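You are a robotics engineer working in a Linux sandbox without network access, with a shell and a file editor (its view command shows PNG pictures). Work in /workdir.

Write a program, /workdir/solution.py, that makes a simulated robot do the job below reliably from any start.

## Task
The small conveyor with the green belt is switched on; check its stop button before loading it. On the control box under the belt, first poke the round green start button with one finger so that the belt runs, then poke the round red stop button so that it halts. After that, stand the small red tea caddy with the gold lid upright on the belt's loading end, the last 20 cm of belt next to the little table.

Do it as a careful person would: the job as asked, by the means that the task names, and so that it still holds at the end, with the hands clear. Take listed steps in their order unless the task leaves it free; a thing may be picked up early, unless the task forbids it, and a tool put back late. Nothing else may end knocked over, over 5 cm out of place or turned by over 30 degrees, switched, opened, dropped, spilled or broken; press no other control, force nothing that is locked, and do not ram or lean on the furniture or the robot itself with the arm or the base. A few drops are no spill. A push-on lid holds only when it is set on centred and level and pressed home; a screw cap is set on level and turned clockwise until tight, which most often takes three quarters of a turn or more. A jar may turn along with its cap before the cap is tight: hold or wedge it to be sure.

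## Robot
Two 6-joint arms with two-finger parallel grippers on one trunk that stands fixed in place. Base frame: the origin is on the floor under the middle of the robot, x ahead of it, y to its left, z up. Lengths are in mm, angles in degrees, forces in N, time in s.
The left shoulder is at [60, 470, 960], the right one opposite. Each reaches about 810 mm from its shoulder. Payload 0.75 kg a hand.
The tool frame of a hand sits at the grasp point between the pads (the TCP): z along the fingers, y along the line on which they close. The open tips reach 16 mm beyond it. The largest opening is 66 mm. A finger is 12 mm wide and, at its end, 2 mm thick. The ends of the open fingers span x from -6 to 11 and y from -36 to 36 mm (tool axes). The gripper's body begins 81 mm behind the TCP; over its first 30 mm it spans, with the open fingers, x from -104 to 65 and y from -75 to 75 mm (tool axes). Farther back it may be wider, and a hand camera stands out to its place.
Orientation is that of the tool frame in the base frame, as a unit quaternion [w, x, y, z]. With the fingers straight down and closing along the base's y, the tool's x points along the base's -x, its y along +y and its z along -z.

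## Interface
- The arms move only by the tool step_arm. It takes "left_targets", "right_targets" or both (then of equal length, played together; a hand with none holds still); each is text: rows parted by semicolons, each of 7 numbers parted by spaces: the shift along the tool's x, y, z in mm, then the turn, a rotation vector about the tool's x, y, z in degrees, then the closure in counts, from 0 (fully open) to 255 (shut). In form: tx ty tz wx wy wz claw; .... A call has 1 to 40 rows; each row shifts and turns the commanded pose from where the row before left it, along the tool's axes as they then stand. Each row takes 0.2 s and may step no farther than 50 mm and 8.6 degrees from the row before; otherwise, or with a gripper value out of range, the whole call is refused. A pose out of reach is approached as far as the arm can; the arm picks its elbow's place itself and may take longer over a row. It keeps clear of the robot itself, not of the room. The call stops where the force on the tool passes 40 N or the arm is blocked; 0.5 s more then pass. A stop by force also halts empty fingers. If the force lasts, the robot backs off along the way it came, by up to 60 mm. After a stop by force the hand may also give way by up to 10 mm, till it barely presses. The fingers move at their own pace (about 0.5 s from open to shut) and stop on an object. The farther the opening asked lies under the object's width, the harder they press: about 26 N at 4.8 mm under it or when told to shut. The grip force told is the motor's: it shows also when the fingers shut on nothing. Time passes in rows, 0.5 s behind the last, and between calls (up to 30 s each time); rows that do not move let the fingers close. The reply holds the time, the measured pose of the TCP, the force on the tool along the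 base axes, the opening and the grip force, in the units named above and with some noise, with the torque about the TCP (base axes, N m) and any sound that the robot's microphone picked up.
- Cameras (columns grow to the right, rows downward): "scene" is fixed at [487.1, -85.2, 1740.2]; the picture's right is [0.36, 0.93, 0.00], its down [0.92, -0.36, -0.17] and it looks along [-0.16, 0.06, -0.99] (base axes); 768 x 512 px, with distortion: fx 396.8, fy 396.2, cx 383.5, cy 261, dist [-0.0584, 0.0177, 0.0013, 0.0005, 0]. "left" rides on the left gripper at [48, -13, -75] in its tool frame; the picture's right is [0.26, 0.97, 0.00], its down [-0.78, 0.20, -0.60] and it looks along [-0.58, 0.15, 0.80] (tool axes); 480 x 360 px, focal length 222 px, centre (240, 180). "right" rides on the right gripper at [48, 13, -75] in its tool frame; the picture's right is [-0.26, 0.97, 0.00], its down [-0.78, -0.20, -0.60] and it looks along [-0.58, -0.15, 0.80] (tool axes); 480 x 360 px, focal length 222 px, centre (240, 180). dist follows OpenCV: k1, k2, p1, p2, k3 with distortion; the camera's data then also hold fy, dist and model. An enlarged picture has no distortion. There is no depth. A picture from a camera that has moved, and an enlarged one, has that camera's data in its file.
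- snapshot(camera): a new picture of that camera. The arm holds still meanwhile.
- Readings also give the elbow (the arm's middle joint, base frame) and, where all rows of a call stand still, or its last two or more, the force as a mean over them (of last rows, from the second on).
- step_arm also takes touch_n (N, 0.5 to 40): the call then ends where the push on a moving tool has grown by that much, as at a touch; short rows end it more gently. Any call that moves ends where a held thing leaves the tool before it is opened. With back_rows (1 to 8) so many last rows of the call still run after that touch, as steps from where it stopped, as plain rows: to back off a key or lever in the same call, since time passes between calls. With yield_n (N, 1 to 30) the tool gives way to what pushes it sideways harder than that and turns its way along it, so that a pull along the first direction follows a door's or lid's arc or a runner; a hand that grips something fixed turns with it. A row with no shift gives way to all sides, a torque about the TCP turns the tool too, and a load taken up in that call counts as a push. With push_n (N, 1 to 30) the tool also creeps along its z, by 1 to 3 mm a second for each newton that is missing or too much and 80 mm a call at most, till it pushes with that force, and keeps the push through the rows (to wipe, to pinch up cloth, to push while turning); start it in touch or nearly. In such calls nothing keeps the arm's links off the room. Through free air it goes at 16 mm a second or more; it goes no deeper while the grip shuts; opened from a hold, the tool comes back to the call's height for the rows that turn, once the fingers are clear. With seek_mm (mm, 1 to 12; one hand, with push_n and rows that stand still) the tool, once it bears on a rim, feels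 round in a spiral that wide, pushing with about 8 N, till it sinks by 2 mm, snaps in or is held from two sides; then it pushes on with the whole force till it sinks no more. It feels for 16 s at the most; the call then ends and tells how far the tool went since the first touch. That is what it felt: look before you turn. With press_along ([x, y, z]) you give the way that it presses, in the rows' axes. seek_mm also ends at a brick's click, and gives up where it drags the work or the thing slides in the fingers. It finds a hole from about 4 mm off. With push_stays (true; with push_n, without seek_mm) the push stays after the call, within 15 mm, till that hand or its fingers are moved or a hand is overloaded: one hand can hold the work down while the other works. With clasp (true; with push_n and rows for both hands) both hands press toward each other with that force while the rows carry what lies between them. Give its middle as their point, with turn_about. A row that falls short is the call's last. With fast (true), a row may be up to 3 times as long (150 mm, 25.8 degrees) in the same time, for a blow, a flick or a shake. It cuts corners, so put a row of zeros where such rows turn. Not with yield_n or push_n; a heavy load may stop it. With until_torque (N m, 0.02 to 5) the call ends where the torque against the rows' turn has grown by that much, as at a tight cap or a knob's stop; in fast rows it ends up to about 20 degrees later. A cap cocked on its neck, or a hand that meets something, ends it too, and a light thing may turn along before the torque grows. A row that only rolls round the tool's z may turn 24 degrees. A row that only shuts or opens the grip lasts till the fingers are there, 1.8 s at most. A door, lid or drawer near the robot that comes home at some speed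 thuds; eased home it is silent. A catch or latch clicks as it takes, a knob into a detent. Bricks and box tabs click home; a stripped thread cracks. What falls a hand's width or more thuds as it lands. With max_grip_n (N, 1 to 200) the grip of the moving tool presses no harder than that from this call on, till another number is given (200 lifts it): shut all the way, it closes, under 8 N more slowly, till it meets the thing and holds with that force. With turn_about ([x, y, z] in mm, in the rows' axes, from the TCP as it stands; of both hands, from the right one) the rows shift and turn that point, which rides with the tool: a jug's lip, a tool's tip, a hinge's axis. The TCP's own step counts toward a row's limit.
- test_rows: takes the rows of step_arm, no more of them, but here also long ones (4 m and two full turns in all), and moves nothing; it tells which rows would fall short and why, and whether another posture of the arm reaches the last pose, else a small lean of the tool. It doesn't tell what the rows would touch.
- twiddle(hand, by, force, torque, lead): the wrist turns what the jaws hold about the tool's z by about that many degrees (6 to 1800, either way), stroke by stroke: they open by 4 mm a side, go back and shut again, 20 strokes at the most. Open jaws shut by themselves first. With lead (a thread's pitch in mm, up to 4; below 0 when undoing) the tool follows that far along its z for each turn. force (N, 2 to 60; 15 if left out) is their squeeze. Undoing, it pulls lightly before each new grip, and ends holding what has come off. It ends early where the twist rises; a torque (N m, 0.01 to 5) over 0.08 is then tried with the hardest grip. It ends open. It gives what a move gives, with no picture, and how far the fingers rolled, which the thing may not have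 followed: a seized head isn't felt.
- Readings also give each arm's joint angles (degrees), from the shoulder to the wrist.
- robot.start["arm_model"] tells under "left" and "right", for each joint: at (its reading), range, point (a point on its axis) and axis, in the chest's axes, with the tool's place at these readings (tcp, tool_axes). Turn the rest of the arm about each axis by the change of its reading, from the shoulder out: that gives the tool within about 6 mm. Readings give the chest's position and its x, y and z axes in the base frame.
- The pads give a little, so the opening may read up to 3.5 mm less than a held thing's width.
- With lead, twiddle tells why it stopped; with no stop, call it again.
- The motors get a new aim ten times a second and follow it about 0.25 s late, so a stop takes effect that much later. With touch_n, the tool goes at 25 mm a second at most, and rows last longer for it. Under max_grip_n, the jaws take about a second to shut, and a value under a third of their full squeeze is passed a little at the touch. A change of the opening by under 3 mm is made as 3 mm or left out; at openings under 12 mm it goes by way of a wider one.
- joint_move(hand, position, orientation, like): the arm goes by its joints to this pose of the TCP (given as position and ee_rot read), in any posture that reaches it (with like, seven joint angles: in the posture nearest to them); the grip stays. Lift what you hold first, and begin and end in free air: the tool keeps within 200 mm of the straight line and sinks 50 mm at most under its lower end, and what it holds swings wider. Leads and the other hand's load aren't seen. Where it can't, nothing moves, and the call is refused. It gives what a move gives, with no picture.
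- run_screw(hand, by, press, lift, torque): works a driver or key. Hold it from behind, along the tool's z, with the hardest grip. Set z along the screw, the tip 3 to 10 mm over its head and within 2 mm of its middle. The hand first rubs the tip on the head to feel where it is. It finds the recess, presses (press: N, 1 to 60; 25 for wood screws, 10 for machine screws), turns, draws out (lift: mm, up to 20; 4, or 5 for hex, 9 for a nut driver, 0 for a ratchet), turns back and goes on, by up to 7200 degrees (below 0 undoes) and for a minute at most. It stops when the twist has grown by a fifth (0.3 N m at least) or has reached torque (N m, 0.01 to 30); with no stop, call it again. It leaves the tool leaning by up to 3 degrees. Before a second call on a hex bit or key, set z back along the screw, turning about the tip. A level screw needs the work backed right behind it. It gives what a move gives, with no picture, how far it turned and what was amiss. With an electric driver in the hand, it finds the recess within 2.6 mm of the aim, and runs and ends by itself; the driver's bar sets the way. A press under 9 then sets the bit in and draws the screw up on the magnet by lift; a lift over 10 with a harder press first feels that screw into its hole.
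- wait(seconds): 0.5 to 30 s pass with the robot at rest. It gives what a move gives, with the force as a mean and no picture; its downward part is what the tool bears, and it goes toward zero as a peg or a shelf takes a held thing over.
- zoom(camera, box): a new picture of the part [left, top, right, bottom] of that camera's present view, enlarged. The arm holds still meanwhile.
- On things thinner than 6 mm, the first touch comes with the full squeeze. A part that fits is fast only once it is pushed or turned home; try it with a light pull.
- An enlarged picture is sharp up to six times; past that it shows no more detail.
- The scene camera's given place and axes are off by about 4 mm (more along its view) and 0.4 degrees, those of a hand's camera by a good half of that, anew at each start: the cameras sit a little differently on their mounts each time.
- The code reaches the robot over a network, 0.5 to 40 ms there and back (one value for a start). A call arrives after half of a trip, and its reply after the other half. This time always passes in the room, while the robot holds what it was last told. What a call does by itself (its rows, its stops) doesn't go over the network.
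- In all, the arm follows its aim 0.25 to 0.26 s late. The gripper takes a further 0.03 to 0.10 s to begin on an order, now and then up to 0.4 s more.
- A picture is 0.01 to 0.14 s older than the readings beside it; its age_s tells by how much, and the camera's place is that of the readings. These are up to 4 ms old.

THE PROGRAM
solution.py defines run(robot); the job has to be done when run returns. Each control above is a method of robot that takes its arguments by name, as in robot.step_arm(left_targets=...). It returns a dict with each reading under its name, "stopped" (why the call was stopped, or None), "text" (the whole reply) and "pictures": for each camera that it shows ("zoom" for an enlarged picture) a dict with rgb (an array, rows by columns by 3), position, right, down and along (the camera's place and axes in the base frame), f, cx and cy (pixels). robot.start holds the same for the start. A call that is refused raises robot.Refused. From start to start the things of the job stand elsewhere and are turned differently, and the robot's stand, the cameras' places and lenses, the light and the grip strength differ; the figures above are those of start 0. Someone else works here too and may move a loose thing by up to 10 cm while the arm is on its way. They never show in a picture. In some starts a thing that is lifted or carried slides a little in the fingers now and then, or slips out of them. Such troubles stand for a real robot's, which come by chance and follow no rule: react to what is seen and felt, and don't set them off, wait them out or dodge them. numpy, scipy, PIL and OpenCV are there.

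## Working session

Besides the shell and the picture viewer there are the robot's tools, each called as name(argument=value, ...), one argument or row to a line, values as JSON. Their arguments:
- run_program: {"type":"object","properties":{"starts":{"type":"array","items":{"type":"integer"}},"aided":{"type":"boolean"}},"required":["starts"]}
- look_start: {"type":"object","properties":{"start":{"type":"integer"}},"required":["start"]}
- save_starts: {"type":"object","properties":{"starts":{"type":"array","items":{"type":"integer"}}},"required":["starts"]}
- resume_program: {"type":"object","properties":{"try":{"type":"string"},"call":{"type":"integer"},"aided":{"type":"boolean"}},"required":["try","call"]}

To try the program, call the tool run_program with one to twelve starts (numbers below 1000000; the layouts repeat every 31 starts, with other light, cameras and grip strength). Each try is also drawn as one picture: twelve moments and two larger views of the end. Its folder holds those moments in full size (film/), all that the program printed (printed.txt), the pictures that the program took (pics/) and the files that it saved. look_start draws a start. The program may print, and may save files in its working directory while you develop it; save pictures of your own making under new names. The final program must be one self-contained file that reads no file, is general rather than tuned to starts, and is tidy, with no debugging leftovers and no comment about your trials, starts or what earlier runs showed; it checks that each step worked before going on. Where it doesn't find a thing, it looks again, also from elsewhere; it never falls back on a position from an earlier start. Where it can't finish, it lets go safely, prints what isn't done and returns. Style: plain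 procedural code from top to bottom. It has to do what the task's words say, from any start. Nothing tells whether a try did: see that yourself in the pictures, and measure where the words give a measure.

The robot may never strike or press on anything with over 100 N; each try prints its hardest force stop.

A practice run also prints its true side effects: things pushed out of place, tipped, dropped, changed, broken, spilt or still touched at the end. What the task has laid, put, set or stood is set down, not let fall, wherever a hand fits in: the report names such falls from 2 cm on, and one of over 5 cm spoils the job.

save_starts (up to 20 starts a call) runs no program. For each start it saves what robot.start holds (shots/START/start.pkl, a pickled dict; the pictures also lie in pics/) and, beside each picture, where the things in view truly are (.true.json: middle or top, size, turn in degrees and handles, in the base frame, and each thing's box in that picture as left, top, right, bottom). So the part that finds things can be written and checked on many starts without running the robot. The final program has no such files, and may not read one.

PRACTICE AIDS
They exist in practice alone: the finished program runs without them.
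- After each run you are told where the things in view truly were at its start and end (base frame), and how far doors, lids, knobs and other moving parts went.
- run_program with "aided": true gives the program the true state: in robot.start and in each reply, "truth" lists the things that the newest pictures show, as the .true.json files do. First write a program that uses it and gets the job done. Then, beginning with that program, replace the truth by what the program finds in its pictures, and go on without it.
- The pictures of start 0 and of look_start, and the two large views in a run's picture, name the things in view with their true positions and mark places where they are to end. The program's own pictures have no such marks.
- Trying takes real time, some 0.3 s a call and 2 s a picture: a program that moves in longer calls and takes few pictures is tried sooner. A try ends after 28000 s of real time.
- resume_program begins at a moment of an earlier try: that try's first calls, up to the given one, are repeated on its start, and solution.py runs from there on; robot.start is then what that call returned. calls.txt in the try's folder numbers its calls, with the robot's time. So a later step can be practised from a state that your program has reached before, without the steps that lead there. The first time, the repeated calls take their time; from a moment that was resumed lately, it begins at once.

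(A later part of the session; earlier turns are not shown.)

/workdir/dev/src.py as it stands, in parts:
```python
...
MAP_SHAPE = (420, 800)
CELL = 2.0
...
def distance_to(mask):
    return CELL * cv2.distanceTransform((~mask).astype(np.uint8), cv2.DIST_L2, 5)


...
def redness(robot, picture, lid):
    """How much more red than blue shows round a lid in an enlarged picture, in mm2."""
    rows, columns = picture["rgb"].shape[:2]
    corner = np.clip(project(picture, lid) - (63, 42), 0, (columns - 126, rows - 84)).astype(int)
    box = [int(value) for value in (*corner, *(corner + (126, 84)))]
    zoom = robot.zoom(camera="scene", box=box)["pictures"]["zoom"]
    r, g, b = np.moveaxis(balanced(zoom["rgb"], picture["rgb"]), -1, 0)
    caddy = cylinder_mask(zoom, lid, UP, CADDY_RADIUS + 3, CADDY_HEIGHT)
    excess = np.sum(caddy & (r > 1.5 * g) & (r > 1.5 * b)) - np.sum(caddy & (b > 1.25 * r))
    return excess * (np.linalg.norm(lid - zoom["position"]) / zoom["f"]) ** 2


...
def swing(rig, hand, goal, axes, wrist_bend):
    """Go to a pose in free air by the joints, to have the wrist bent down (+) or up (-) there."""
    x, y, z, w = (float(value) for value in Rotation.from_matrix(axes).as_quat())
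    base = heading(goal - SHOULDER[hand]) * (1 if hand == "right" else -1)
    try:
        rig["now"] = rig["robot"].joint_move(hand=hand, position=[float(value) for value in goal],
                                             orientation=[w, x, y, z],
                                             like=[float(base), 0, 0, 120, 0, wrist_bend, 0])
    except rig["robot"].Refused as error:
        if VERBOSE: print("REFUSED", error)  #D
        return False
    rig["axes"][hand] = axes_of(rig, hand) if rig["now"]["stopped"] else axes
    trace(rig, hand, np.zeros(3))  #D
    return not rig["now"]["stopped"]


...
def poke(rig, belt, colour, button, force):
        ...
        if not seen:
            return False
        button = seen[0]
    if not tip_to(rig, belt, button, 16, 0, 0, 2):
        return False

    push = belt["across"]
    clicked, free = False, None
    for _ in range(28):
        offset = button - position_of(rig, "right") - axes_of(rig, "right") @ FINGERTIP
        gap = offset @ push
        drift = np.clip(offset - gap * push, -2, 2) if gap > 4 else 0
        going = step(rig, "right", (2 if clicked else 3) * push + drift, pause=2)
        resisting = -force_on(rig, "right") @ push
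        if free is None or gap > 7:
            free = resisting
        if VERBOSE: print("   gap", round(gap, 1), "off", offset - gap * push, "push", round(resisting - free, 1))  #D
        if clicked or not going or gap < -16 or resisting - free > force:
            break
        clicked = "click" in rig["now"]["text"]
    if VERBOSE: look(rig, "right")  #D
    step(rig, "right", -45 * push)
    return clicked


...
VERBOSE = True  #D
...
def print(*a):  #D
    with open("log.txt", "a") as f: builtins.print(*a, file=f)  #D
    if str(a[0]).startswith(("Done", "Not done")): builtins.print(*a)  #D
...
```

```bash
cd /workdir && cat dev/sheet.py; cat > dev/press_sheet.py <<'EOF'
import sys,glob,re,cv2,numpy as np,os
tiles=[]
for d in sorted(glob.glob(f'runs/{sys.argv[1]}_start*')):
    calls=open(d+'/calls.txt').read().split('\n')
    files=sorted(glob.glob(d+'/pics/*_right.png'))
    nums=[int(os.path.basename(f)[:3]) for f in files]
    k=0
    for i,(f,n) in enumerate(zip(files,nums)):
        if i and n-nums[i-1]>=7 and k<2 and n<100 and i>3:
            im=cv2.imread(f); k+=1
            cv2.putText(im,d[9:]+' '+str(n),(5,20),0,0.7,(0,255,255),2)
            tiles.append(cv2.resize(im,(384,288)))
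while len(tiles)%5: tiles.append(tiles[0]*0)
cv2.imwrite('/tmp/press.png',np.vstack([np.hstack(tiles[i:i+5]) for i in range(0,len(tiles),5)]))
EOF
python3 dev/press_sheet.py 012
```

```text
import sys,cv2,numpy as np,os
out=sys.argv[1]; n=int(sys.argv[2]); W=int(sys.argv[3]); ims=[]
for f in sys.argv[4:]:
    im=cv2.imread(f); H=W*3//4
    k=min(W/im.shape[1],H/im.shape[0]); im=cv2.resize(im,None,fx=k,fy=k,interpolation=cv2.INTER_AREA if k<1 else cv2.INTER_CUBIC)
    c=np.zeros((H,W,3),np.uint8); c[:im.shape[0],:im.shape[1]]=im[:H,:W]
    lab=f.split('/'); lab=(lab[-3][-9:]+' ' if len(lab)>2 else '')+lab[-1][:-4]
    cv2.putText(c,lab,(4,16),0,0.5,(0,255,255),1); ims.append(c)
while len(ims)%n: ims.append(ims[0]*0)
cv2.imwrite(out,np.vstack([np.hstack(ims[i:i+n]) for i in range(0,len(ims),n)]))
```

View /tmp/press.png

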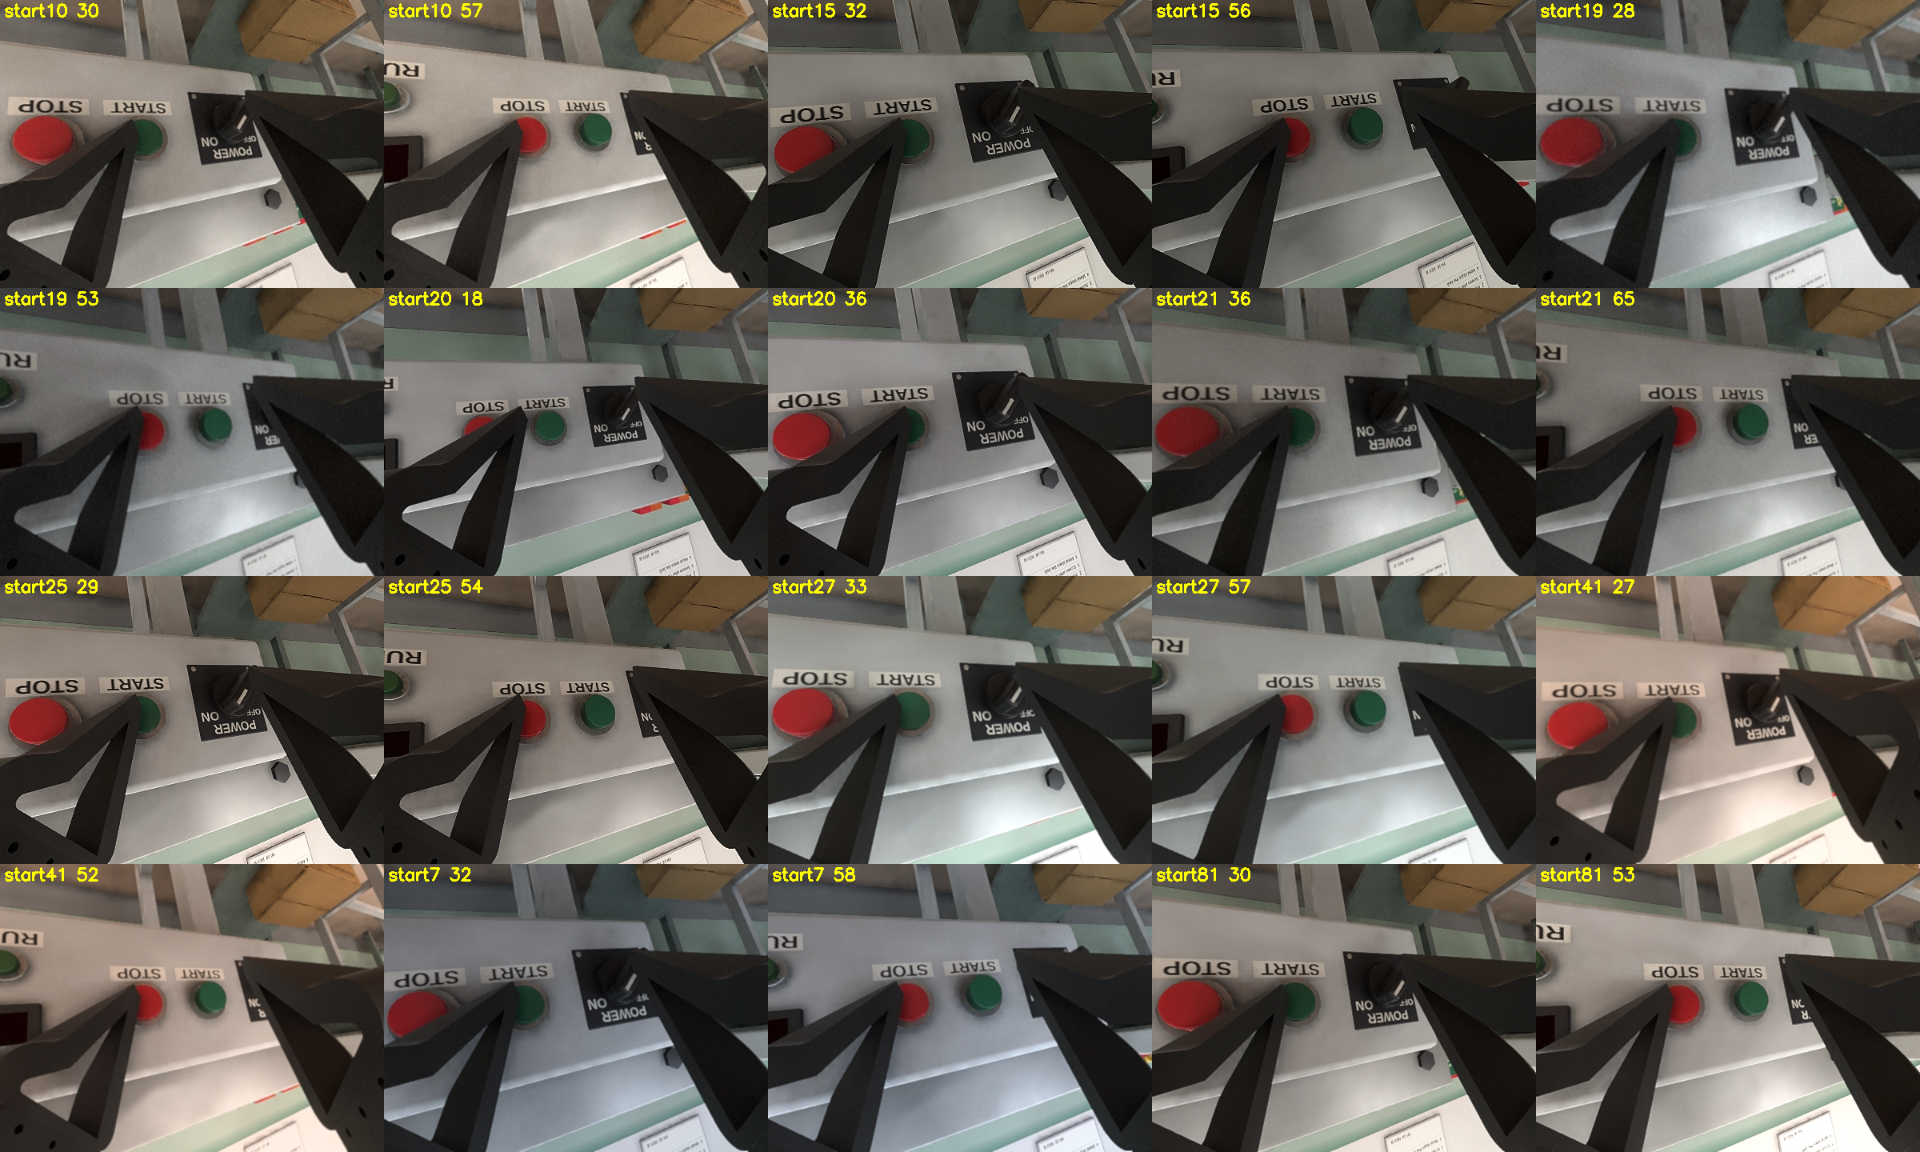

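```bash
cd /workdir && cat > dev/press_sheet.py <<'EOF'
import sys,glob,re,cv2,numpy as np,os,json
sys.path.insert(0,'dev')
tiles=[]
for d in sorted(glob.glob(f'runs/{sys.argv[1]}_start*')):
    files=sorted(glob.glob(d+'/pics/*_right.png'))
    nums=[int(os.path.basename(f)[:3]) for f in files]
    c=[(f,n) for i,(f,n) in enumerate(zip(files,nums)) if i>3 and n-nums[i-1]>=8 and n<75]
    for f,n in c[:2]:
        im=cv2.imread(f)[120:220,125:235]
        im=np.clip(im*(170/np.percentile(im,80)),0,255).astype(np.uint8)
        im=cv2.resize(im,None,fx=3.4,fy=3.4,interpolation=cv2.INTER_CUBIC)
        cv2.putText(im,d[9:]+' '+str(n),(5,20),0,0.7,(0,255,255),2)
        tiles.append(im)
while len(tiles)%5: tiles.append(tiles[0]*0)
cv2.imwrite('/tmp/press.png',np.vstack([np.hstack(tiles[i:i+5]) for i in range(0,len(tiles),5)]))
EOF
python3 dev/press_sheet.py 012
```

```text
(no output)
```

View /tmp/press.png

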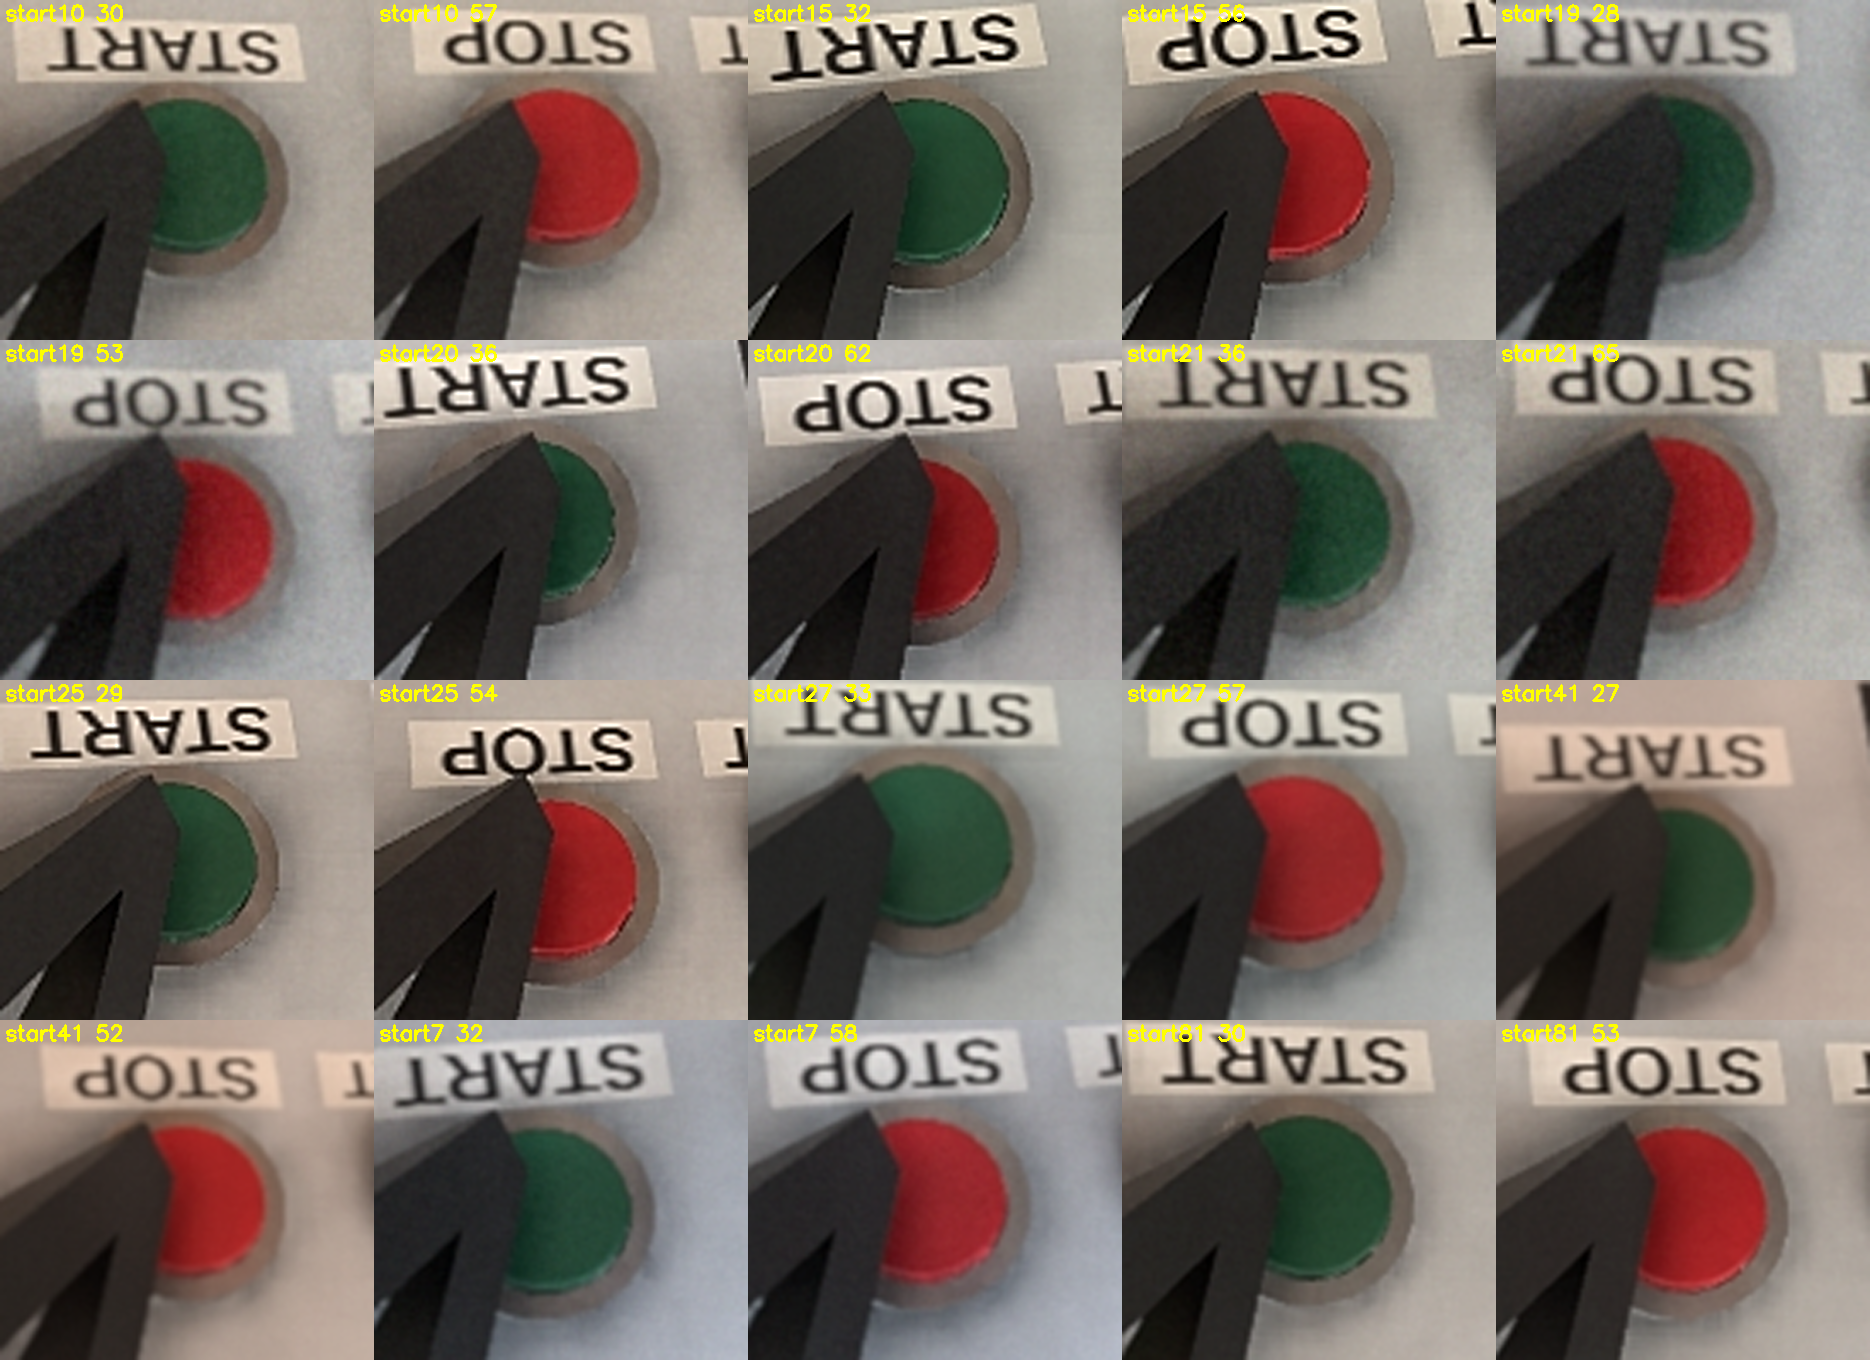

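```bash
cd /workdir && python3 - <<'EOF'
p='dev/src.py'; s=open(p).read()
def rep(a,b):
    global s
    assert s.count(a)==1,(a,s.count(a)); s=s.replace(a,b)
rep("    return CELL * cv2.distanceTransform((~mask).astype(np.uint8), cv2.DIST_L2, 5)",
    "    return CELL * np.minimum(cv2.distanceTransform((~mask).astype(np.uint8), cv2.DIST_L2, 5), max(MAP_SHAPE))")
rep("np.sum(caddy & (b > 1.25 * r))","np.sum(caddy & (b > 1.25 * r) & (b > g))")
rep("gap < -16 or","gap < -24 or")
rep("    for _ in range(28):\n","    for _ in range(32):\n")
rep('''    except rig["robot"].Refused as error:
        if VERBOSE: print("REFUSED", error)  #D
''','''    except rig["robot"].Refused:
        if VERBOSE: print("REFUSED swing")  #D
''')
open(p,'w').write(s)
EOF
cp dev/src.py solution.py; python3 -m pyflakes solution.py
```

```text
python3.13: No module named pyflakes
```

run_program(
  starts=[126,128,129,130,132,133,135,137,138,140,142,147],
)

```text
start 126: the program ran to its end; ended at 98 s after 101 calls; force stops 0; side effects: none; picture: runs/013_start126/film.png
truly, at the start (base frame, mm): date coder start button middle [418.0, -200.0, 708.0], slid to -0.0 (shut 0.0, open 5.0); date coder stop button middle [418.0, -250.0, 708.0], slid to -0.0 (shut 0.0, open 5.0); small tea caddy middle [396.0, 119.0, 818.0], turned -82.0 degrees; date coder infeed top [620.0, -170.0, 800.0], turned -90.0 degrees; date coder power switch middle [413.0, -130.0, 700.0], turned to 90.0 degrees (shut 0.0, open 90.0); small tea caddy middle [545.0, 300.0, 818.0], turned 90.0 degrees; packed tea box middle [680.0, 160.0, 830.0], turned -177.0 degrees; ink cartridge middle [430.0, -710.0, 832.0], turned -90.0 degrees
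truly, at the end (base frame, mm): date coder start button middle [418.0, -200.0, 708.0], slid to -0.0 (shut 0.0, open 5.0); date coder stop button middle [418.0, -250.0, 708.0], slid to -0.0 (shut 0.0, open 5.0); small tea caddy middle [634.0, -133.0, 818.0], turned -112.0 degrees; date coder infeed top [620.0, -170.0, 800.0], turned -90.0 degrees; ink cartridge middle [430.0, -710.0, 832.0], turned -90.0 degrees; small tea caddy middle [545.0, 300.0, 818.0], turned 90.0 degrees; packed tea box middle [680.0, 505.0, 830.0], turned 177.0 degrees
truly, parts that move: date coder start button slides from 0 (shut) to 5 (open) mm: -0 at the start, -0 to 4.9 on the way, -0 at the end; date coder stop button slides from 0 (shut) to 5 (open) mm: -0 at the start, -0 to 4.9 on the way, -0 at the end; date coder power switch turns from 0 (shut) to 90 (open) degrees: 90 at the start, 90 to 90 on the way, 90 at the end
Done: the belt ran and stopped, and the red caddy stands on its loading end.

start 128: the program ran to its end; ended at 172 s after 183 calls; force stops 0; side effects: caddy tipped; caddy on the floor; caddy was dropped, not set down; small tea caddy was let fall 83 cm into its place; picture: runs/013_start128/film.png
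truly, at the start (base frame, mm): date coder start button middle [418.0, -200.0, 708.0], slid to -0.0 (shut 0.0, open 5.0); date coder stop button middle [418.0, -250.0, 708.0], slid to -0.0 (shut 0.0, open 5.0); small tea caddy middle [418.0, 198.0, 818.0], turned -126.0 degrees; date coder infeed top [620.0, -170.0, 800.0], turned -90.0 degrees; small tea caddy middle [387.0, 300.0, 818.0], turned 90.0 degrees; date coder power switch middle [413.0, -130.0, 700.0], turned to 90.0 degrees (shut 0.0, open 90.0); packed tea box middle [680.0, 160.0, 830.0], turned -177.0 degrees; ink cartridge middle [430.0, -710.0, 832.0], turned -90.0 degrees; packed tea box middle [680.0, 275.0, 830.0], turned -180.0 degrees
truly, at the end (base frame, mm): date coder start button middle [418.0, -200.0, 708.0], slid to -0.0 (shut 0.0, open 5.0); date coder stop button middle [418.0, -250.0, 708.0], slid to -0.0 (shut 0.0, open 5.0); small tea caddy middle [257.0, 39.0, 23.0], turned -87.0 degrees; date coder infeed top [620.0, -170.0, 800.0], turned -90.0 degrees; small tea caddy middle [387.0, 300.0, 818.0], turned 90.0 degrees; ink cartridge middle [430.0, -710.0, 832.0], turned -90.0 degrees; packed tea box middle [680.0, 505.0, 830.0], turned 177.0 degrees; packed tea box middle [680.0, 390.0, 830.0], turned -177.0 degrees
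truly, parts that move: date coder start button slides from 0 (shut) to 5 (open) mm: -0 at the start, -0 to 4.8 on the way, -0 at the end; date coder stop button slides from 0 (shut) to 5 (open) mm: -0 at the start, -0 to 4.9 on the way, -0 at the end; date coder power switch turns from 0 (shut) to 90 (open) degrees: 90 at the start, 90 to 90 on the way, 90 at the end
Not done: the buttons are checked, but the red caddy was not found standing on the table or the belt.

start 129: the program ran to its end; ended at 154 s after 157 calls; force stops 0; side effects: none; picture: runs/013_start129/film.png
truly, at the start (base frame, mm): date coder start button middle [468.0, -150.0, 708.0], slid to -0.0 (shut 0.0, open 5.0); date coder stop button middle [468.0, -200.0, 708.0], slid to -0.0 (shut 0.0, open 5.0); small tea caddy middle [508.0, 221.0, 818.0], turned -73.0 degrees; date coder infeed top [670.0, -120.0, 800.0], turned -90.0 degrees; date coder power switch middle [463.0, -80.0, 700.0], turned to 90.0 degrees (shut 0.0, open 90.0)
truly, at the end (base frame, mm): date coder start button middle [468.0, -150.0, 708.0], slid to -0.0 (shut 0.0, open 5.0); date coder stop button middle [468.0, -200.0, 708.0], slid to -0.0 (shut 0.0, open 5.0); small tea caddy middle [649.0, -88.0, 818.0], turned -123.0 degrees; date coder infeed top [670.0, -120.0, 800.0], turned -90.0 degrees; small tea caddy middle [490.0, 494.0, 818.0], turned 90.0 degrees; ink cartridge middle [480.0, -660.0, 832.0], turned -90.0 degrees
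truly, parts that move: date coder start button slides from 0 (shut) to 5 (open) mm: -0 at the start, -0 to 4.5 on the way, -0 at the end; date coder stop button slides from 0 (shut) to 5 (open) mm: -0 at the start, -0 to 5 on the way, -0 at the end; date coder power switch turns from 0 (shut) to 90 (open) degrees: 90 at the start, 90 to 90 on the way, 90 at the end
Done: the belt ran and stopped, and the red caddy stands on its loading end.

start 130: the program ran to its end; ended at 98 s after 99 calls; force stops 0; side effects: none; picture: runs/013_start130/film.png
truly, at the start (base frame, mm): date coder start button middle [418.0, -200.0, 708.0], slid to -0.0 (shut 0.0, open 5.0); date coder stop button middle [418.0, -250.0, 708.0], slid to -0.0 (shut 0.0, open 5.0); small tea caddy middle [389.0, 99.0, 818.0], turned 130.0 degrees; date coder infeed top [620.0, -170.0, 800.0], turned -90.0 degrees; date coder power switch middle [413.0, -130.0, 700.0], turned to 90.0 degrees (shut 0.0, open 90.0); ink cartridge middle [430.0, -710.0, 832.0], turned -90.0 degrees; packed tea box middle [680.0, 160.0, 830.0], turned -177.0 degrees; small tea caddy middle [551.0, 300.0, 818.0], turned 90.0 degrees
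truly, at the end (base frame, mm): date coder start button middle [418.0, -200.0, 708.0], slid to -0.0 (shut 0.0, open 5.0); date coder stop button middle [418.0, -250.0, 708.0], slid to -0.0 (shut 0.0, open 5.0); small tea caddy middle [638.0, -140.0, 818.0], turned 99.0 degrees; date coder infeed top [620.0, -170.0, 800.0], turned -90.0 degrees; ink cartridge middle [430.0, -710.0, 832.0], turned -90.0 degrees; small tea caddy middle [551.0, 300.0, 818.0], turned 90.0 degrees; packed tea box middle [680.0, 505.0, 830.0], turned 177.0 degrees
truly, parts that move: date coder start button slides from 0 (shut) to 5 (open) mm: -0 at the start, -0 to 5 on the way, -0 at the end; date coder stop button slides from 0 (shut) to 5 (open) mm: -0 at the start, -0 to 5 on the way, -0 at the end; date coder power switch turns from 0 (shut) to 90 (open) degrees: 90 at the start, 90 to 90 on the way, 90 at the end
Done: the belt ran and stopped, and the red caddy stands on its loading end.

start 132: the program ran to its end; ended at 139 s after 142 calls; force stops 0; side effects: none; picture: runs/013_start132/film.png
truly, at the start (base frame, mm): date coder start button middle [418.0, -200.0, 708.0], slid to -0.0 (shut 0.0, open 5.0); date coder stop button middle [418.0, -250.0, 708.0], slid to -0.0 (shut 0.0, open 5.0); small tea caddy middle [563.0, 248.0, 818.0], turned 24.0 degrees; date coder infeed top [620.0, -170.0, 800.0], turned -90.0 degrees; date coder power switch middle [413.0, -130.0, 700.0], turned to 90.0 degrees (shut 0.0, open 90.0); packed tea box middle [680.0, 160.0, 830.0], turned -177.0 degrees; packed tea box middle [680.0, 275.0, 830.0], turned -180.0 degrees
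truly, at the end (base frame, mm): date coder start button middle [418.0, -200.0, 708.0], slid to -0.0 (shut 0.0, open 5.0); date coder stop button middle [418.0, -250.0, 708.0], slid to -0.0 (shut 0.0, open 5.0); small tea caddy middle [594.0, -139.0, 818.0], turned -42.0 degrees; date coder infeed top [620.0, -170.0, 800.0], turned -90.0 degrees; small tea caddy middle [440.0, 424.0, 818.0], turned 90.0 degrees; ink cartridge middle [430.0, -710.0, 832.0], turned -90.0 degrees; packed tea box middle [680.0, 505.0, 830.0], turned 177.0 degrees
truly, parts that move: date coder start button slides from 0 (shut) to 5 (open) mm: -0 at the start, -0 to 5 on the way, -0 at the end; date coder stop button slides from 0 (shut) to 5 (open) mm: -0 at the start, -0 to 5 on the way, -0 at the end; date coder power switch turns from 0 (shut) to 90 (open) degrees: 90 at the start, 90 to 90 on the way, 90 at the end
Done: the belt ran and stopped, and the red caddy stands on its loading end.

start 133: the program ran to its end; ended at 130 s after 136 calls; force stops 0; side effects: none; picture: runs/013_start133/film.png
truly, at the start (base frame, mm): date coder start button middle [419.0, -200.0, 708.0], slid to -0.0 (shut 0.0, open 5.0); date coder stop button middle [419.0, -250.0, 708.0], slid to -0.0 (shut 0.0, open 5.0); small tea caddy middle [478.0, 355.0, 818.0], turned -129.0 degrees; date coder infeed top [620.0, -170.0, 800.0], turned -90.0 degrees; date coder power switch middle [413.0, -130.0, 700.0], turned to 90.0 degrees (shut 0.0, open 90.0); packed tea box middle [680.0, 160.0, 830.0], turned -177.0 degrees; packed tea box middle [680.0, 275.0, 830.0], turned -180.0 degrees
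truly, at the end (base frame, mm): date coder start button middle [419.0, -200.0, 708.0], slid to -0.0 (shut 0.0, open 5.0); date coder stop button middle [419.0, -250.0, 708.0], slid to -0.0 (shut 0.0, open 5.0); small tea caddy middle [577.0, -140.0, 818.0], turned 165.0 degrees; date coder infeed top [620.0, -170.0, 800.0], turned -90.0 degrees; small tea caddy middle [440.0, 448.0, 818.0], turned 90.0 degrees; ink cartridge middle [430.0, -710.0, 832.0], turned -90.0 degrees; packed tea box middle [680.0, 505.0, 830.0], turned 177.0 degrees
truly, parts that move: date coder start button slides from 0 (shut) to 5 (open) mm: -0 at the start, -0 to 5 on the way, -0 at the end; date coder stop button slides from 0 (shut) to 5 (open) mm: -0 at the start, -0 to 5 on the way, -0 at the end; date coder power switch turns from 0 (shut) to 90 (open) degrees: 90 at the start, 90 to 90 on the way, 90 at the end
Done: the belt ran and stopped, and the red caddy stands on its loading end.

start 135: the program ran to its end; ended at 136 s after 143 calls; force stops 0; side effects: none; picture: runs/013_start135/film.png
truly, at the start (base frame, mm): date coder start button middle [468.0, -150.0, 708.0], slid to -0.0 (shut 0.0, open 5.0); date coder stop button middle [468.0, -200.0, 708.0], slid to -0.0 (shut 0.0, open 5.0); small tea caddy middle [390.0, 246.0, 818.0], turned 69.0 degrees; date coder infeed top [670.0, -120.0, 800.0], turned -90.0 degrees; date coder power switch middle [463.0, -80.0, 700.0], turned to 90.0 degrees (shut 0.0, open 90.0); small tea caddy middle [490.0, 407.0, 818.0], turned 90.0 degrees; packed tea box middle [730.0, 210.0, 830.0], turned -177.0 degrees
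truly, at the end (base frame, mm): date coder start button middle [468.0, -150.0, 708.0], slid to -0.0 (shut 0.0, open 5.0); date coder stop button middle [468.0, -200.0, 708.0], slid to -0.0 (shut 0.0, open 5.0); small tea caddy middle [651.0, -81.0, 818.0], turned 29.0 degrees; date coder infeed top [670.0, -120.0, 800.0], turned -90.0 degrees; small tea caddy middle [490.0, 407.0, 818.0], turned 90.0 degrees; ink cartridge middle [480.0, -660.0, 832.0], turned -90.0 degrees
truly, parts that move: date coder start button slides from 0 (shut) to 5 (open) mm: -0 at the start, -0 to 5 on the way, -0 at the end; date coder stop button slides from 0 (shut) to 5 (open) mm: -0 at the start, -0 to 4.9 on the way, -0 at the end; date coder power switch turns from 0 (shut) to 90 (open) degrees: 90 at the start, 90 to 90 on the way, 90 at the end
Done: the belt ran and stopped, and the red caddy stands on its loading end.

start 137: the program ran to its end; ended at 149 s after 157 calls; force stops 0; side effects: none; picture: runs/013_start137/film.png
truly, at the start (base frame, mm): date coder start button middle [418.0, -200.0, 708.0], slid to -0.0 (shut 0.0, open 5.0); date coder stop button middle [418.0, -250.0, 708.0], slid to -0.0 (shut 0.0, open 5.0); small tea caddy middle [534.0, 100.0, 818.0], turned 51.0 degrees; date coder infeed top [620.0, -170.0, 800.0], turned -90.0 degrees; small tea caddy middle [440.0, 247.0, 818.0], turned 90.0 degrees; date coder power switch middle [413.0, -130.0, 700.0], turned to 90.0 degrees (shut 0.0, open 90.0); ink cartridge middle [430.0, -710.0, 832.0], turned -90.0 degrees; packed tea box middle [680.0, 160.0, 830.0], turned -177.0 degrees; packed tea box middle [680.0, 275.0, 830.0], turned -180.0 degrees
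truly, at the end (base frame, mm): date coder start button middle [418.0, -200.0, 708.0], slid to -0.0 (shut 0.0, open 5.0); date coder stop button middle [418.0, -250.0, 708.0], slid to -0.0 (shut 0.0, open 5.0); small tea caddy middle [591.0, -141.0, 818.0], turned -11.0 degrees; date coder infeed top [620.0, -170.0, 800.0], turned -90.0 degrees; ink cartridge middle [430.0, -710.0, 832.0], turned -90.0 degrees; small tea caddy middle [440.0, 247.0, 818.0], turned 90.0 degrees
truly, parts that move: date coder start button slides from 0 (shut) to 5 (open) mm: -0 at the start, -0 to 5 on the way, -0 at the end; date coder stop button slides from 0 (shut) to 5 (open) mm: -0 at the start, -0 to 5 on the way, -0 at the end; date coder power switch turns from 0 (shut) to 90 (open) degrees: 90 at the start, 90 to 90 on the way, 90 at the end
Done: the belt ran and stopped, and the red caddy stands on its loading end.

start 138: the program ran to its end; ended at 138 s after 145 calls; force stops 0; side effects: none; picture: runs/013_start138/film.png
truly, at the start (base frame, mm): date coder start button middle [418.0, -200.0, 708.0], slid to -0.0 (shut 0.0, open 5.0); date coder stop button middle [418.0, -250.0, 708.0], slid to -0.0 (shut 0.0, open 5.0); small tea caddy middle [428.0, 264.0, 818.0], turned -35.0 degrees; date coder infeed top [620.0, -170.0, 800.0], turned -90.0 degrees; date coder power switch middle [413.0, -130.0, 700.0], turned to 90.0 degrees (shut 0.0, open 90.0); packed tea box middle [680.0, 160.0, 830.0], turned -177.0 degrees; ink cartridge middle [430.0, -710.0, 832.0], turned -90.0 degrees; small tea caddy middle [440.0, 388.0, 818.0], turned 90.0 degrees
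truly, at the end (base frame, mm): date coder start button middle [418.0, -200.0, 708.0], slid to -0.0 (shut 0.0, open 5.0); date coder stop button middle [418.0, -250.0, 708.0], slid to -0.0 (shut 0.0, open 5.0); small tea caddy middle [597.0, -137.0, 818.0], turned -100.0 degrees; date coder infeed top [620.0, -170.0, 800.0], turned -90.0 degrees; small tea caddy middle [440.0, 388.0, 818.0], turned 90.0 degrees; ink cartridge middle [430.0, -710.0, 832.0], turned -90.0 degrees; packed tea box middle [680.0, 505.0, 830.0], turned 177.0 degrees
truly, parts that move: date coder start button slides from 0 (shut) to 5 (open) mm: -0 at the start, -0 to 5 on the way, -0 at the end; date coder stop button slides from 0 (shut) to 5 (open) mm: -0 at the start, -0 to 4.8 on the way, -0 at the end; date coder power switch turns from 0 (shut) to 90 (open) degrees: 90 at the start, 90 to 90 on the way, 90 at the end
Done: the belt ran and stopped, and the red caddy stands on its loading end.

start 140: the program ran to its end; ended at 66 s after 71 calls; force stops 0; side effects: none; picture: runs/013_start140/film.png
truly, at the start (base frame, mm): date coder start button middle [468.0, -150.0, 708.0], slid to -0.0 (shut 0.0, open 5.0); date coder stop button middle [468.0, -200.0, 708.0], slid to -0.0 (shut 0.0, open 5.0); small tea caddy middle [381.0, 222.0, 818.0], turned 16.0 degrees; date coder infeed top [670.0, -120.0, 800.0], turned -90.0 degrees; date coder power switch middle [463.0, -80.0, 700.0], turned to 90.0 degrees (shut 0.0, open 90.0)
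truly, at the end (base frame, mm): date coder start button middle [468.0, -150.0, 708.0], slid to -0.0 (shut 0.0, open 5.0); date coder stop button middle [468.0, -200.0, 708.0], slid to -0.0 (shut 0.0, open 5.0); small tea caddy middle [418.0, 175.0, 818.0], turned 15.0 degrees; date coder infeed top [670.0, -120.0, 800.0], turned -90.0 degrees; ink cartridge middle [480.0, -660.0, 832.0], turned -90.0 degrees
truly, parts that move: date coder start button slides from 0 (shut) to 5 (open) mm: -0 at the start, -0 to 5 on the way, -0 at the end; date coder stop button slides from 0 (shut) to 5 (open) mm: -0 at the start, -0 to 5 on the way, -0 at the end; date coder power switch turns from 0 (shut) to 90 (open) degrees: 90 at the start, 90 to 90 on the way, 90 at the end
Not done: the buttons are checked, but the caddy could not be stood on the loading end.

start 142: the program ran to its end; ended at 137 s after 142 calls; force stops 0; side effects: none; picture: runs/013_start142/film.png
truly, at the start (base frame, mm): date coder start button middle [418.0, -200.0, 708.0], slid to -0.0 (shut 0.0, open 5.0); date coder stop button middle [418.0, -250.0, 708.0], slid to -0.0 (shut 0.0, open 5.0); small tea caddy middle [445.0, 227.0, 818.0], turned 3.0 degrees; date coder infeed top [620.0, -170.0, 800.0], turned -90.0 degrees; date coder power switch middle [413.0, -130.0, 700.0], turned to 90.0 degrees (shut 0.0, open 90.0); small tea caddy middle [511.0, 300.0, 818.0], turned 90.0 degrees; packed tea box middle [680.0, 160.0, 830.0], turned -177.0 degrees; packed tea box middle [680.0, 275.0, 830.0], turned -180.0 degrees; ink cartridge middle [430.0, -710.0, 832.0], turned -90.0 degrees
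truly, at the end (base frame, mm): date coder start button middle [418.0, -200.0, 708.0], slid to -0.0 (shut 0.0, open 5.0); date coder stop button middle [418.0, -250.0, 708.0], slid to -0.0 (shut 0.0, open 5.0); small tea caddy middle [596.0, -135.0, 818.0], turned -50.0 degrees; date coder infeed top [620.0, -170.0, 800.0], turned -90.0 degrees; ink cartridge middle [430.0, -710.0, 832.0], turned -90.0 degrees; small tea caddy middle [511.0, 300.0, 818.0], turned 90.0 degrees
truly, parts that move: date coder start button slides from 0 (shut) to 5 (open) mm: -0 at the start, -0 to 5 on the way, -0 at the end; date coder stop button slides from 0 (shut) to 5 (open) mm: -0 at the start, -0 to 5 on the way, -0 at the end; date coder power switch turns from 0 (shut) to 90 (open) degrees: 90 at the start, 90 to 90 on the way, 90 at the end
Done: the belt ran and stopped, and the red caddy stands on its loading end.

start 147: the program ran to its end; ended at 120 s after 123 calls; force stops 0; side effects: none; picture: runs/013_start147/film.png
truly, at the start (base frame, mm): date coder start button middle [418.0, -150.0, 708.0], slid to -0.0 (shut 0.0, open 5.0); date coder stop button middle [418.0, -200.0, 708.0], slid to -0.0 (shut 0.0, open 5.0); small tea caddy middle [445.0, 283.0, 818.0], turned 152.0 degrees; date coder infeed top [620.0, -120.0, 800.0], turned -90.0 degrees; date coder power switch middle [413.0, -80.0, 700.0], turned to 90.0 degrees (shut 0.0, open 90.0); ink cartridge middle [430.0, -660.0, 832.0], turned -90.0 degrees; packed tea box middle [680.0, 210.0, 830.0], turned -177.0 degrees; small tea caddy middle [440.0, 436.0, 818.0], turned 90.0 degrees
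truly, at the end (base frame, mm): date coder start button middle [418.0, -150.0, 708.0], slid to -0.0 (shut 0.0, open 5.0); date coder stop button middle [418.0, -200.0, 708.0], slid to -0.0 (shut 0.0, open 5.0); small tea caddy middle [630.0, -77.0, 818.0], turned 98.0 degrees; date coder infeed top [620.0, -120.0, 800.0], turned -90.0 degrees; small tea caddy middle [440.0, 436.0, 818.0], turned 90.0 degrees; ink cartridge middle [430.0, -660.0, 832.0], turned -90.0 degrees; packed tea box middle [680.0, 440.0, 830.0], turned -177.0 degrees
truly, parts that move: date coder start button slides from 0 (shut) to 5 (open) mm: -0 at the start, -0 to 5 on the way, -0 at the end; date coder stop button slides from 0 (shut) to 5 (open) mm: -0 at the start, -0 to 5 on the way, -0 at the end; date coder power switch turns from 0 (shut) to 90 (open) degrees: 90 at the start, 90 to 90 on the way, 90 at the end
Done: the belt ran and stopped, and the red caddy stands on its loading end.
```

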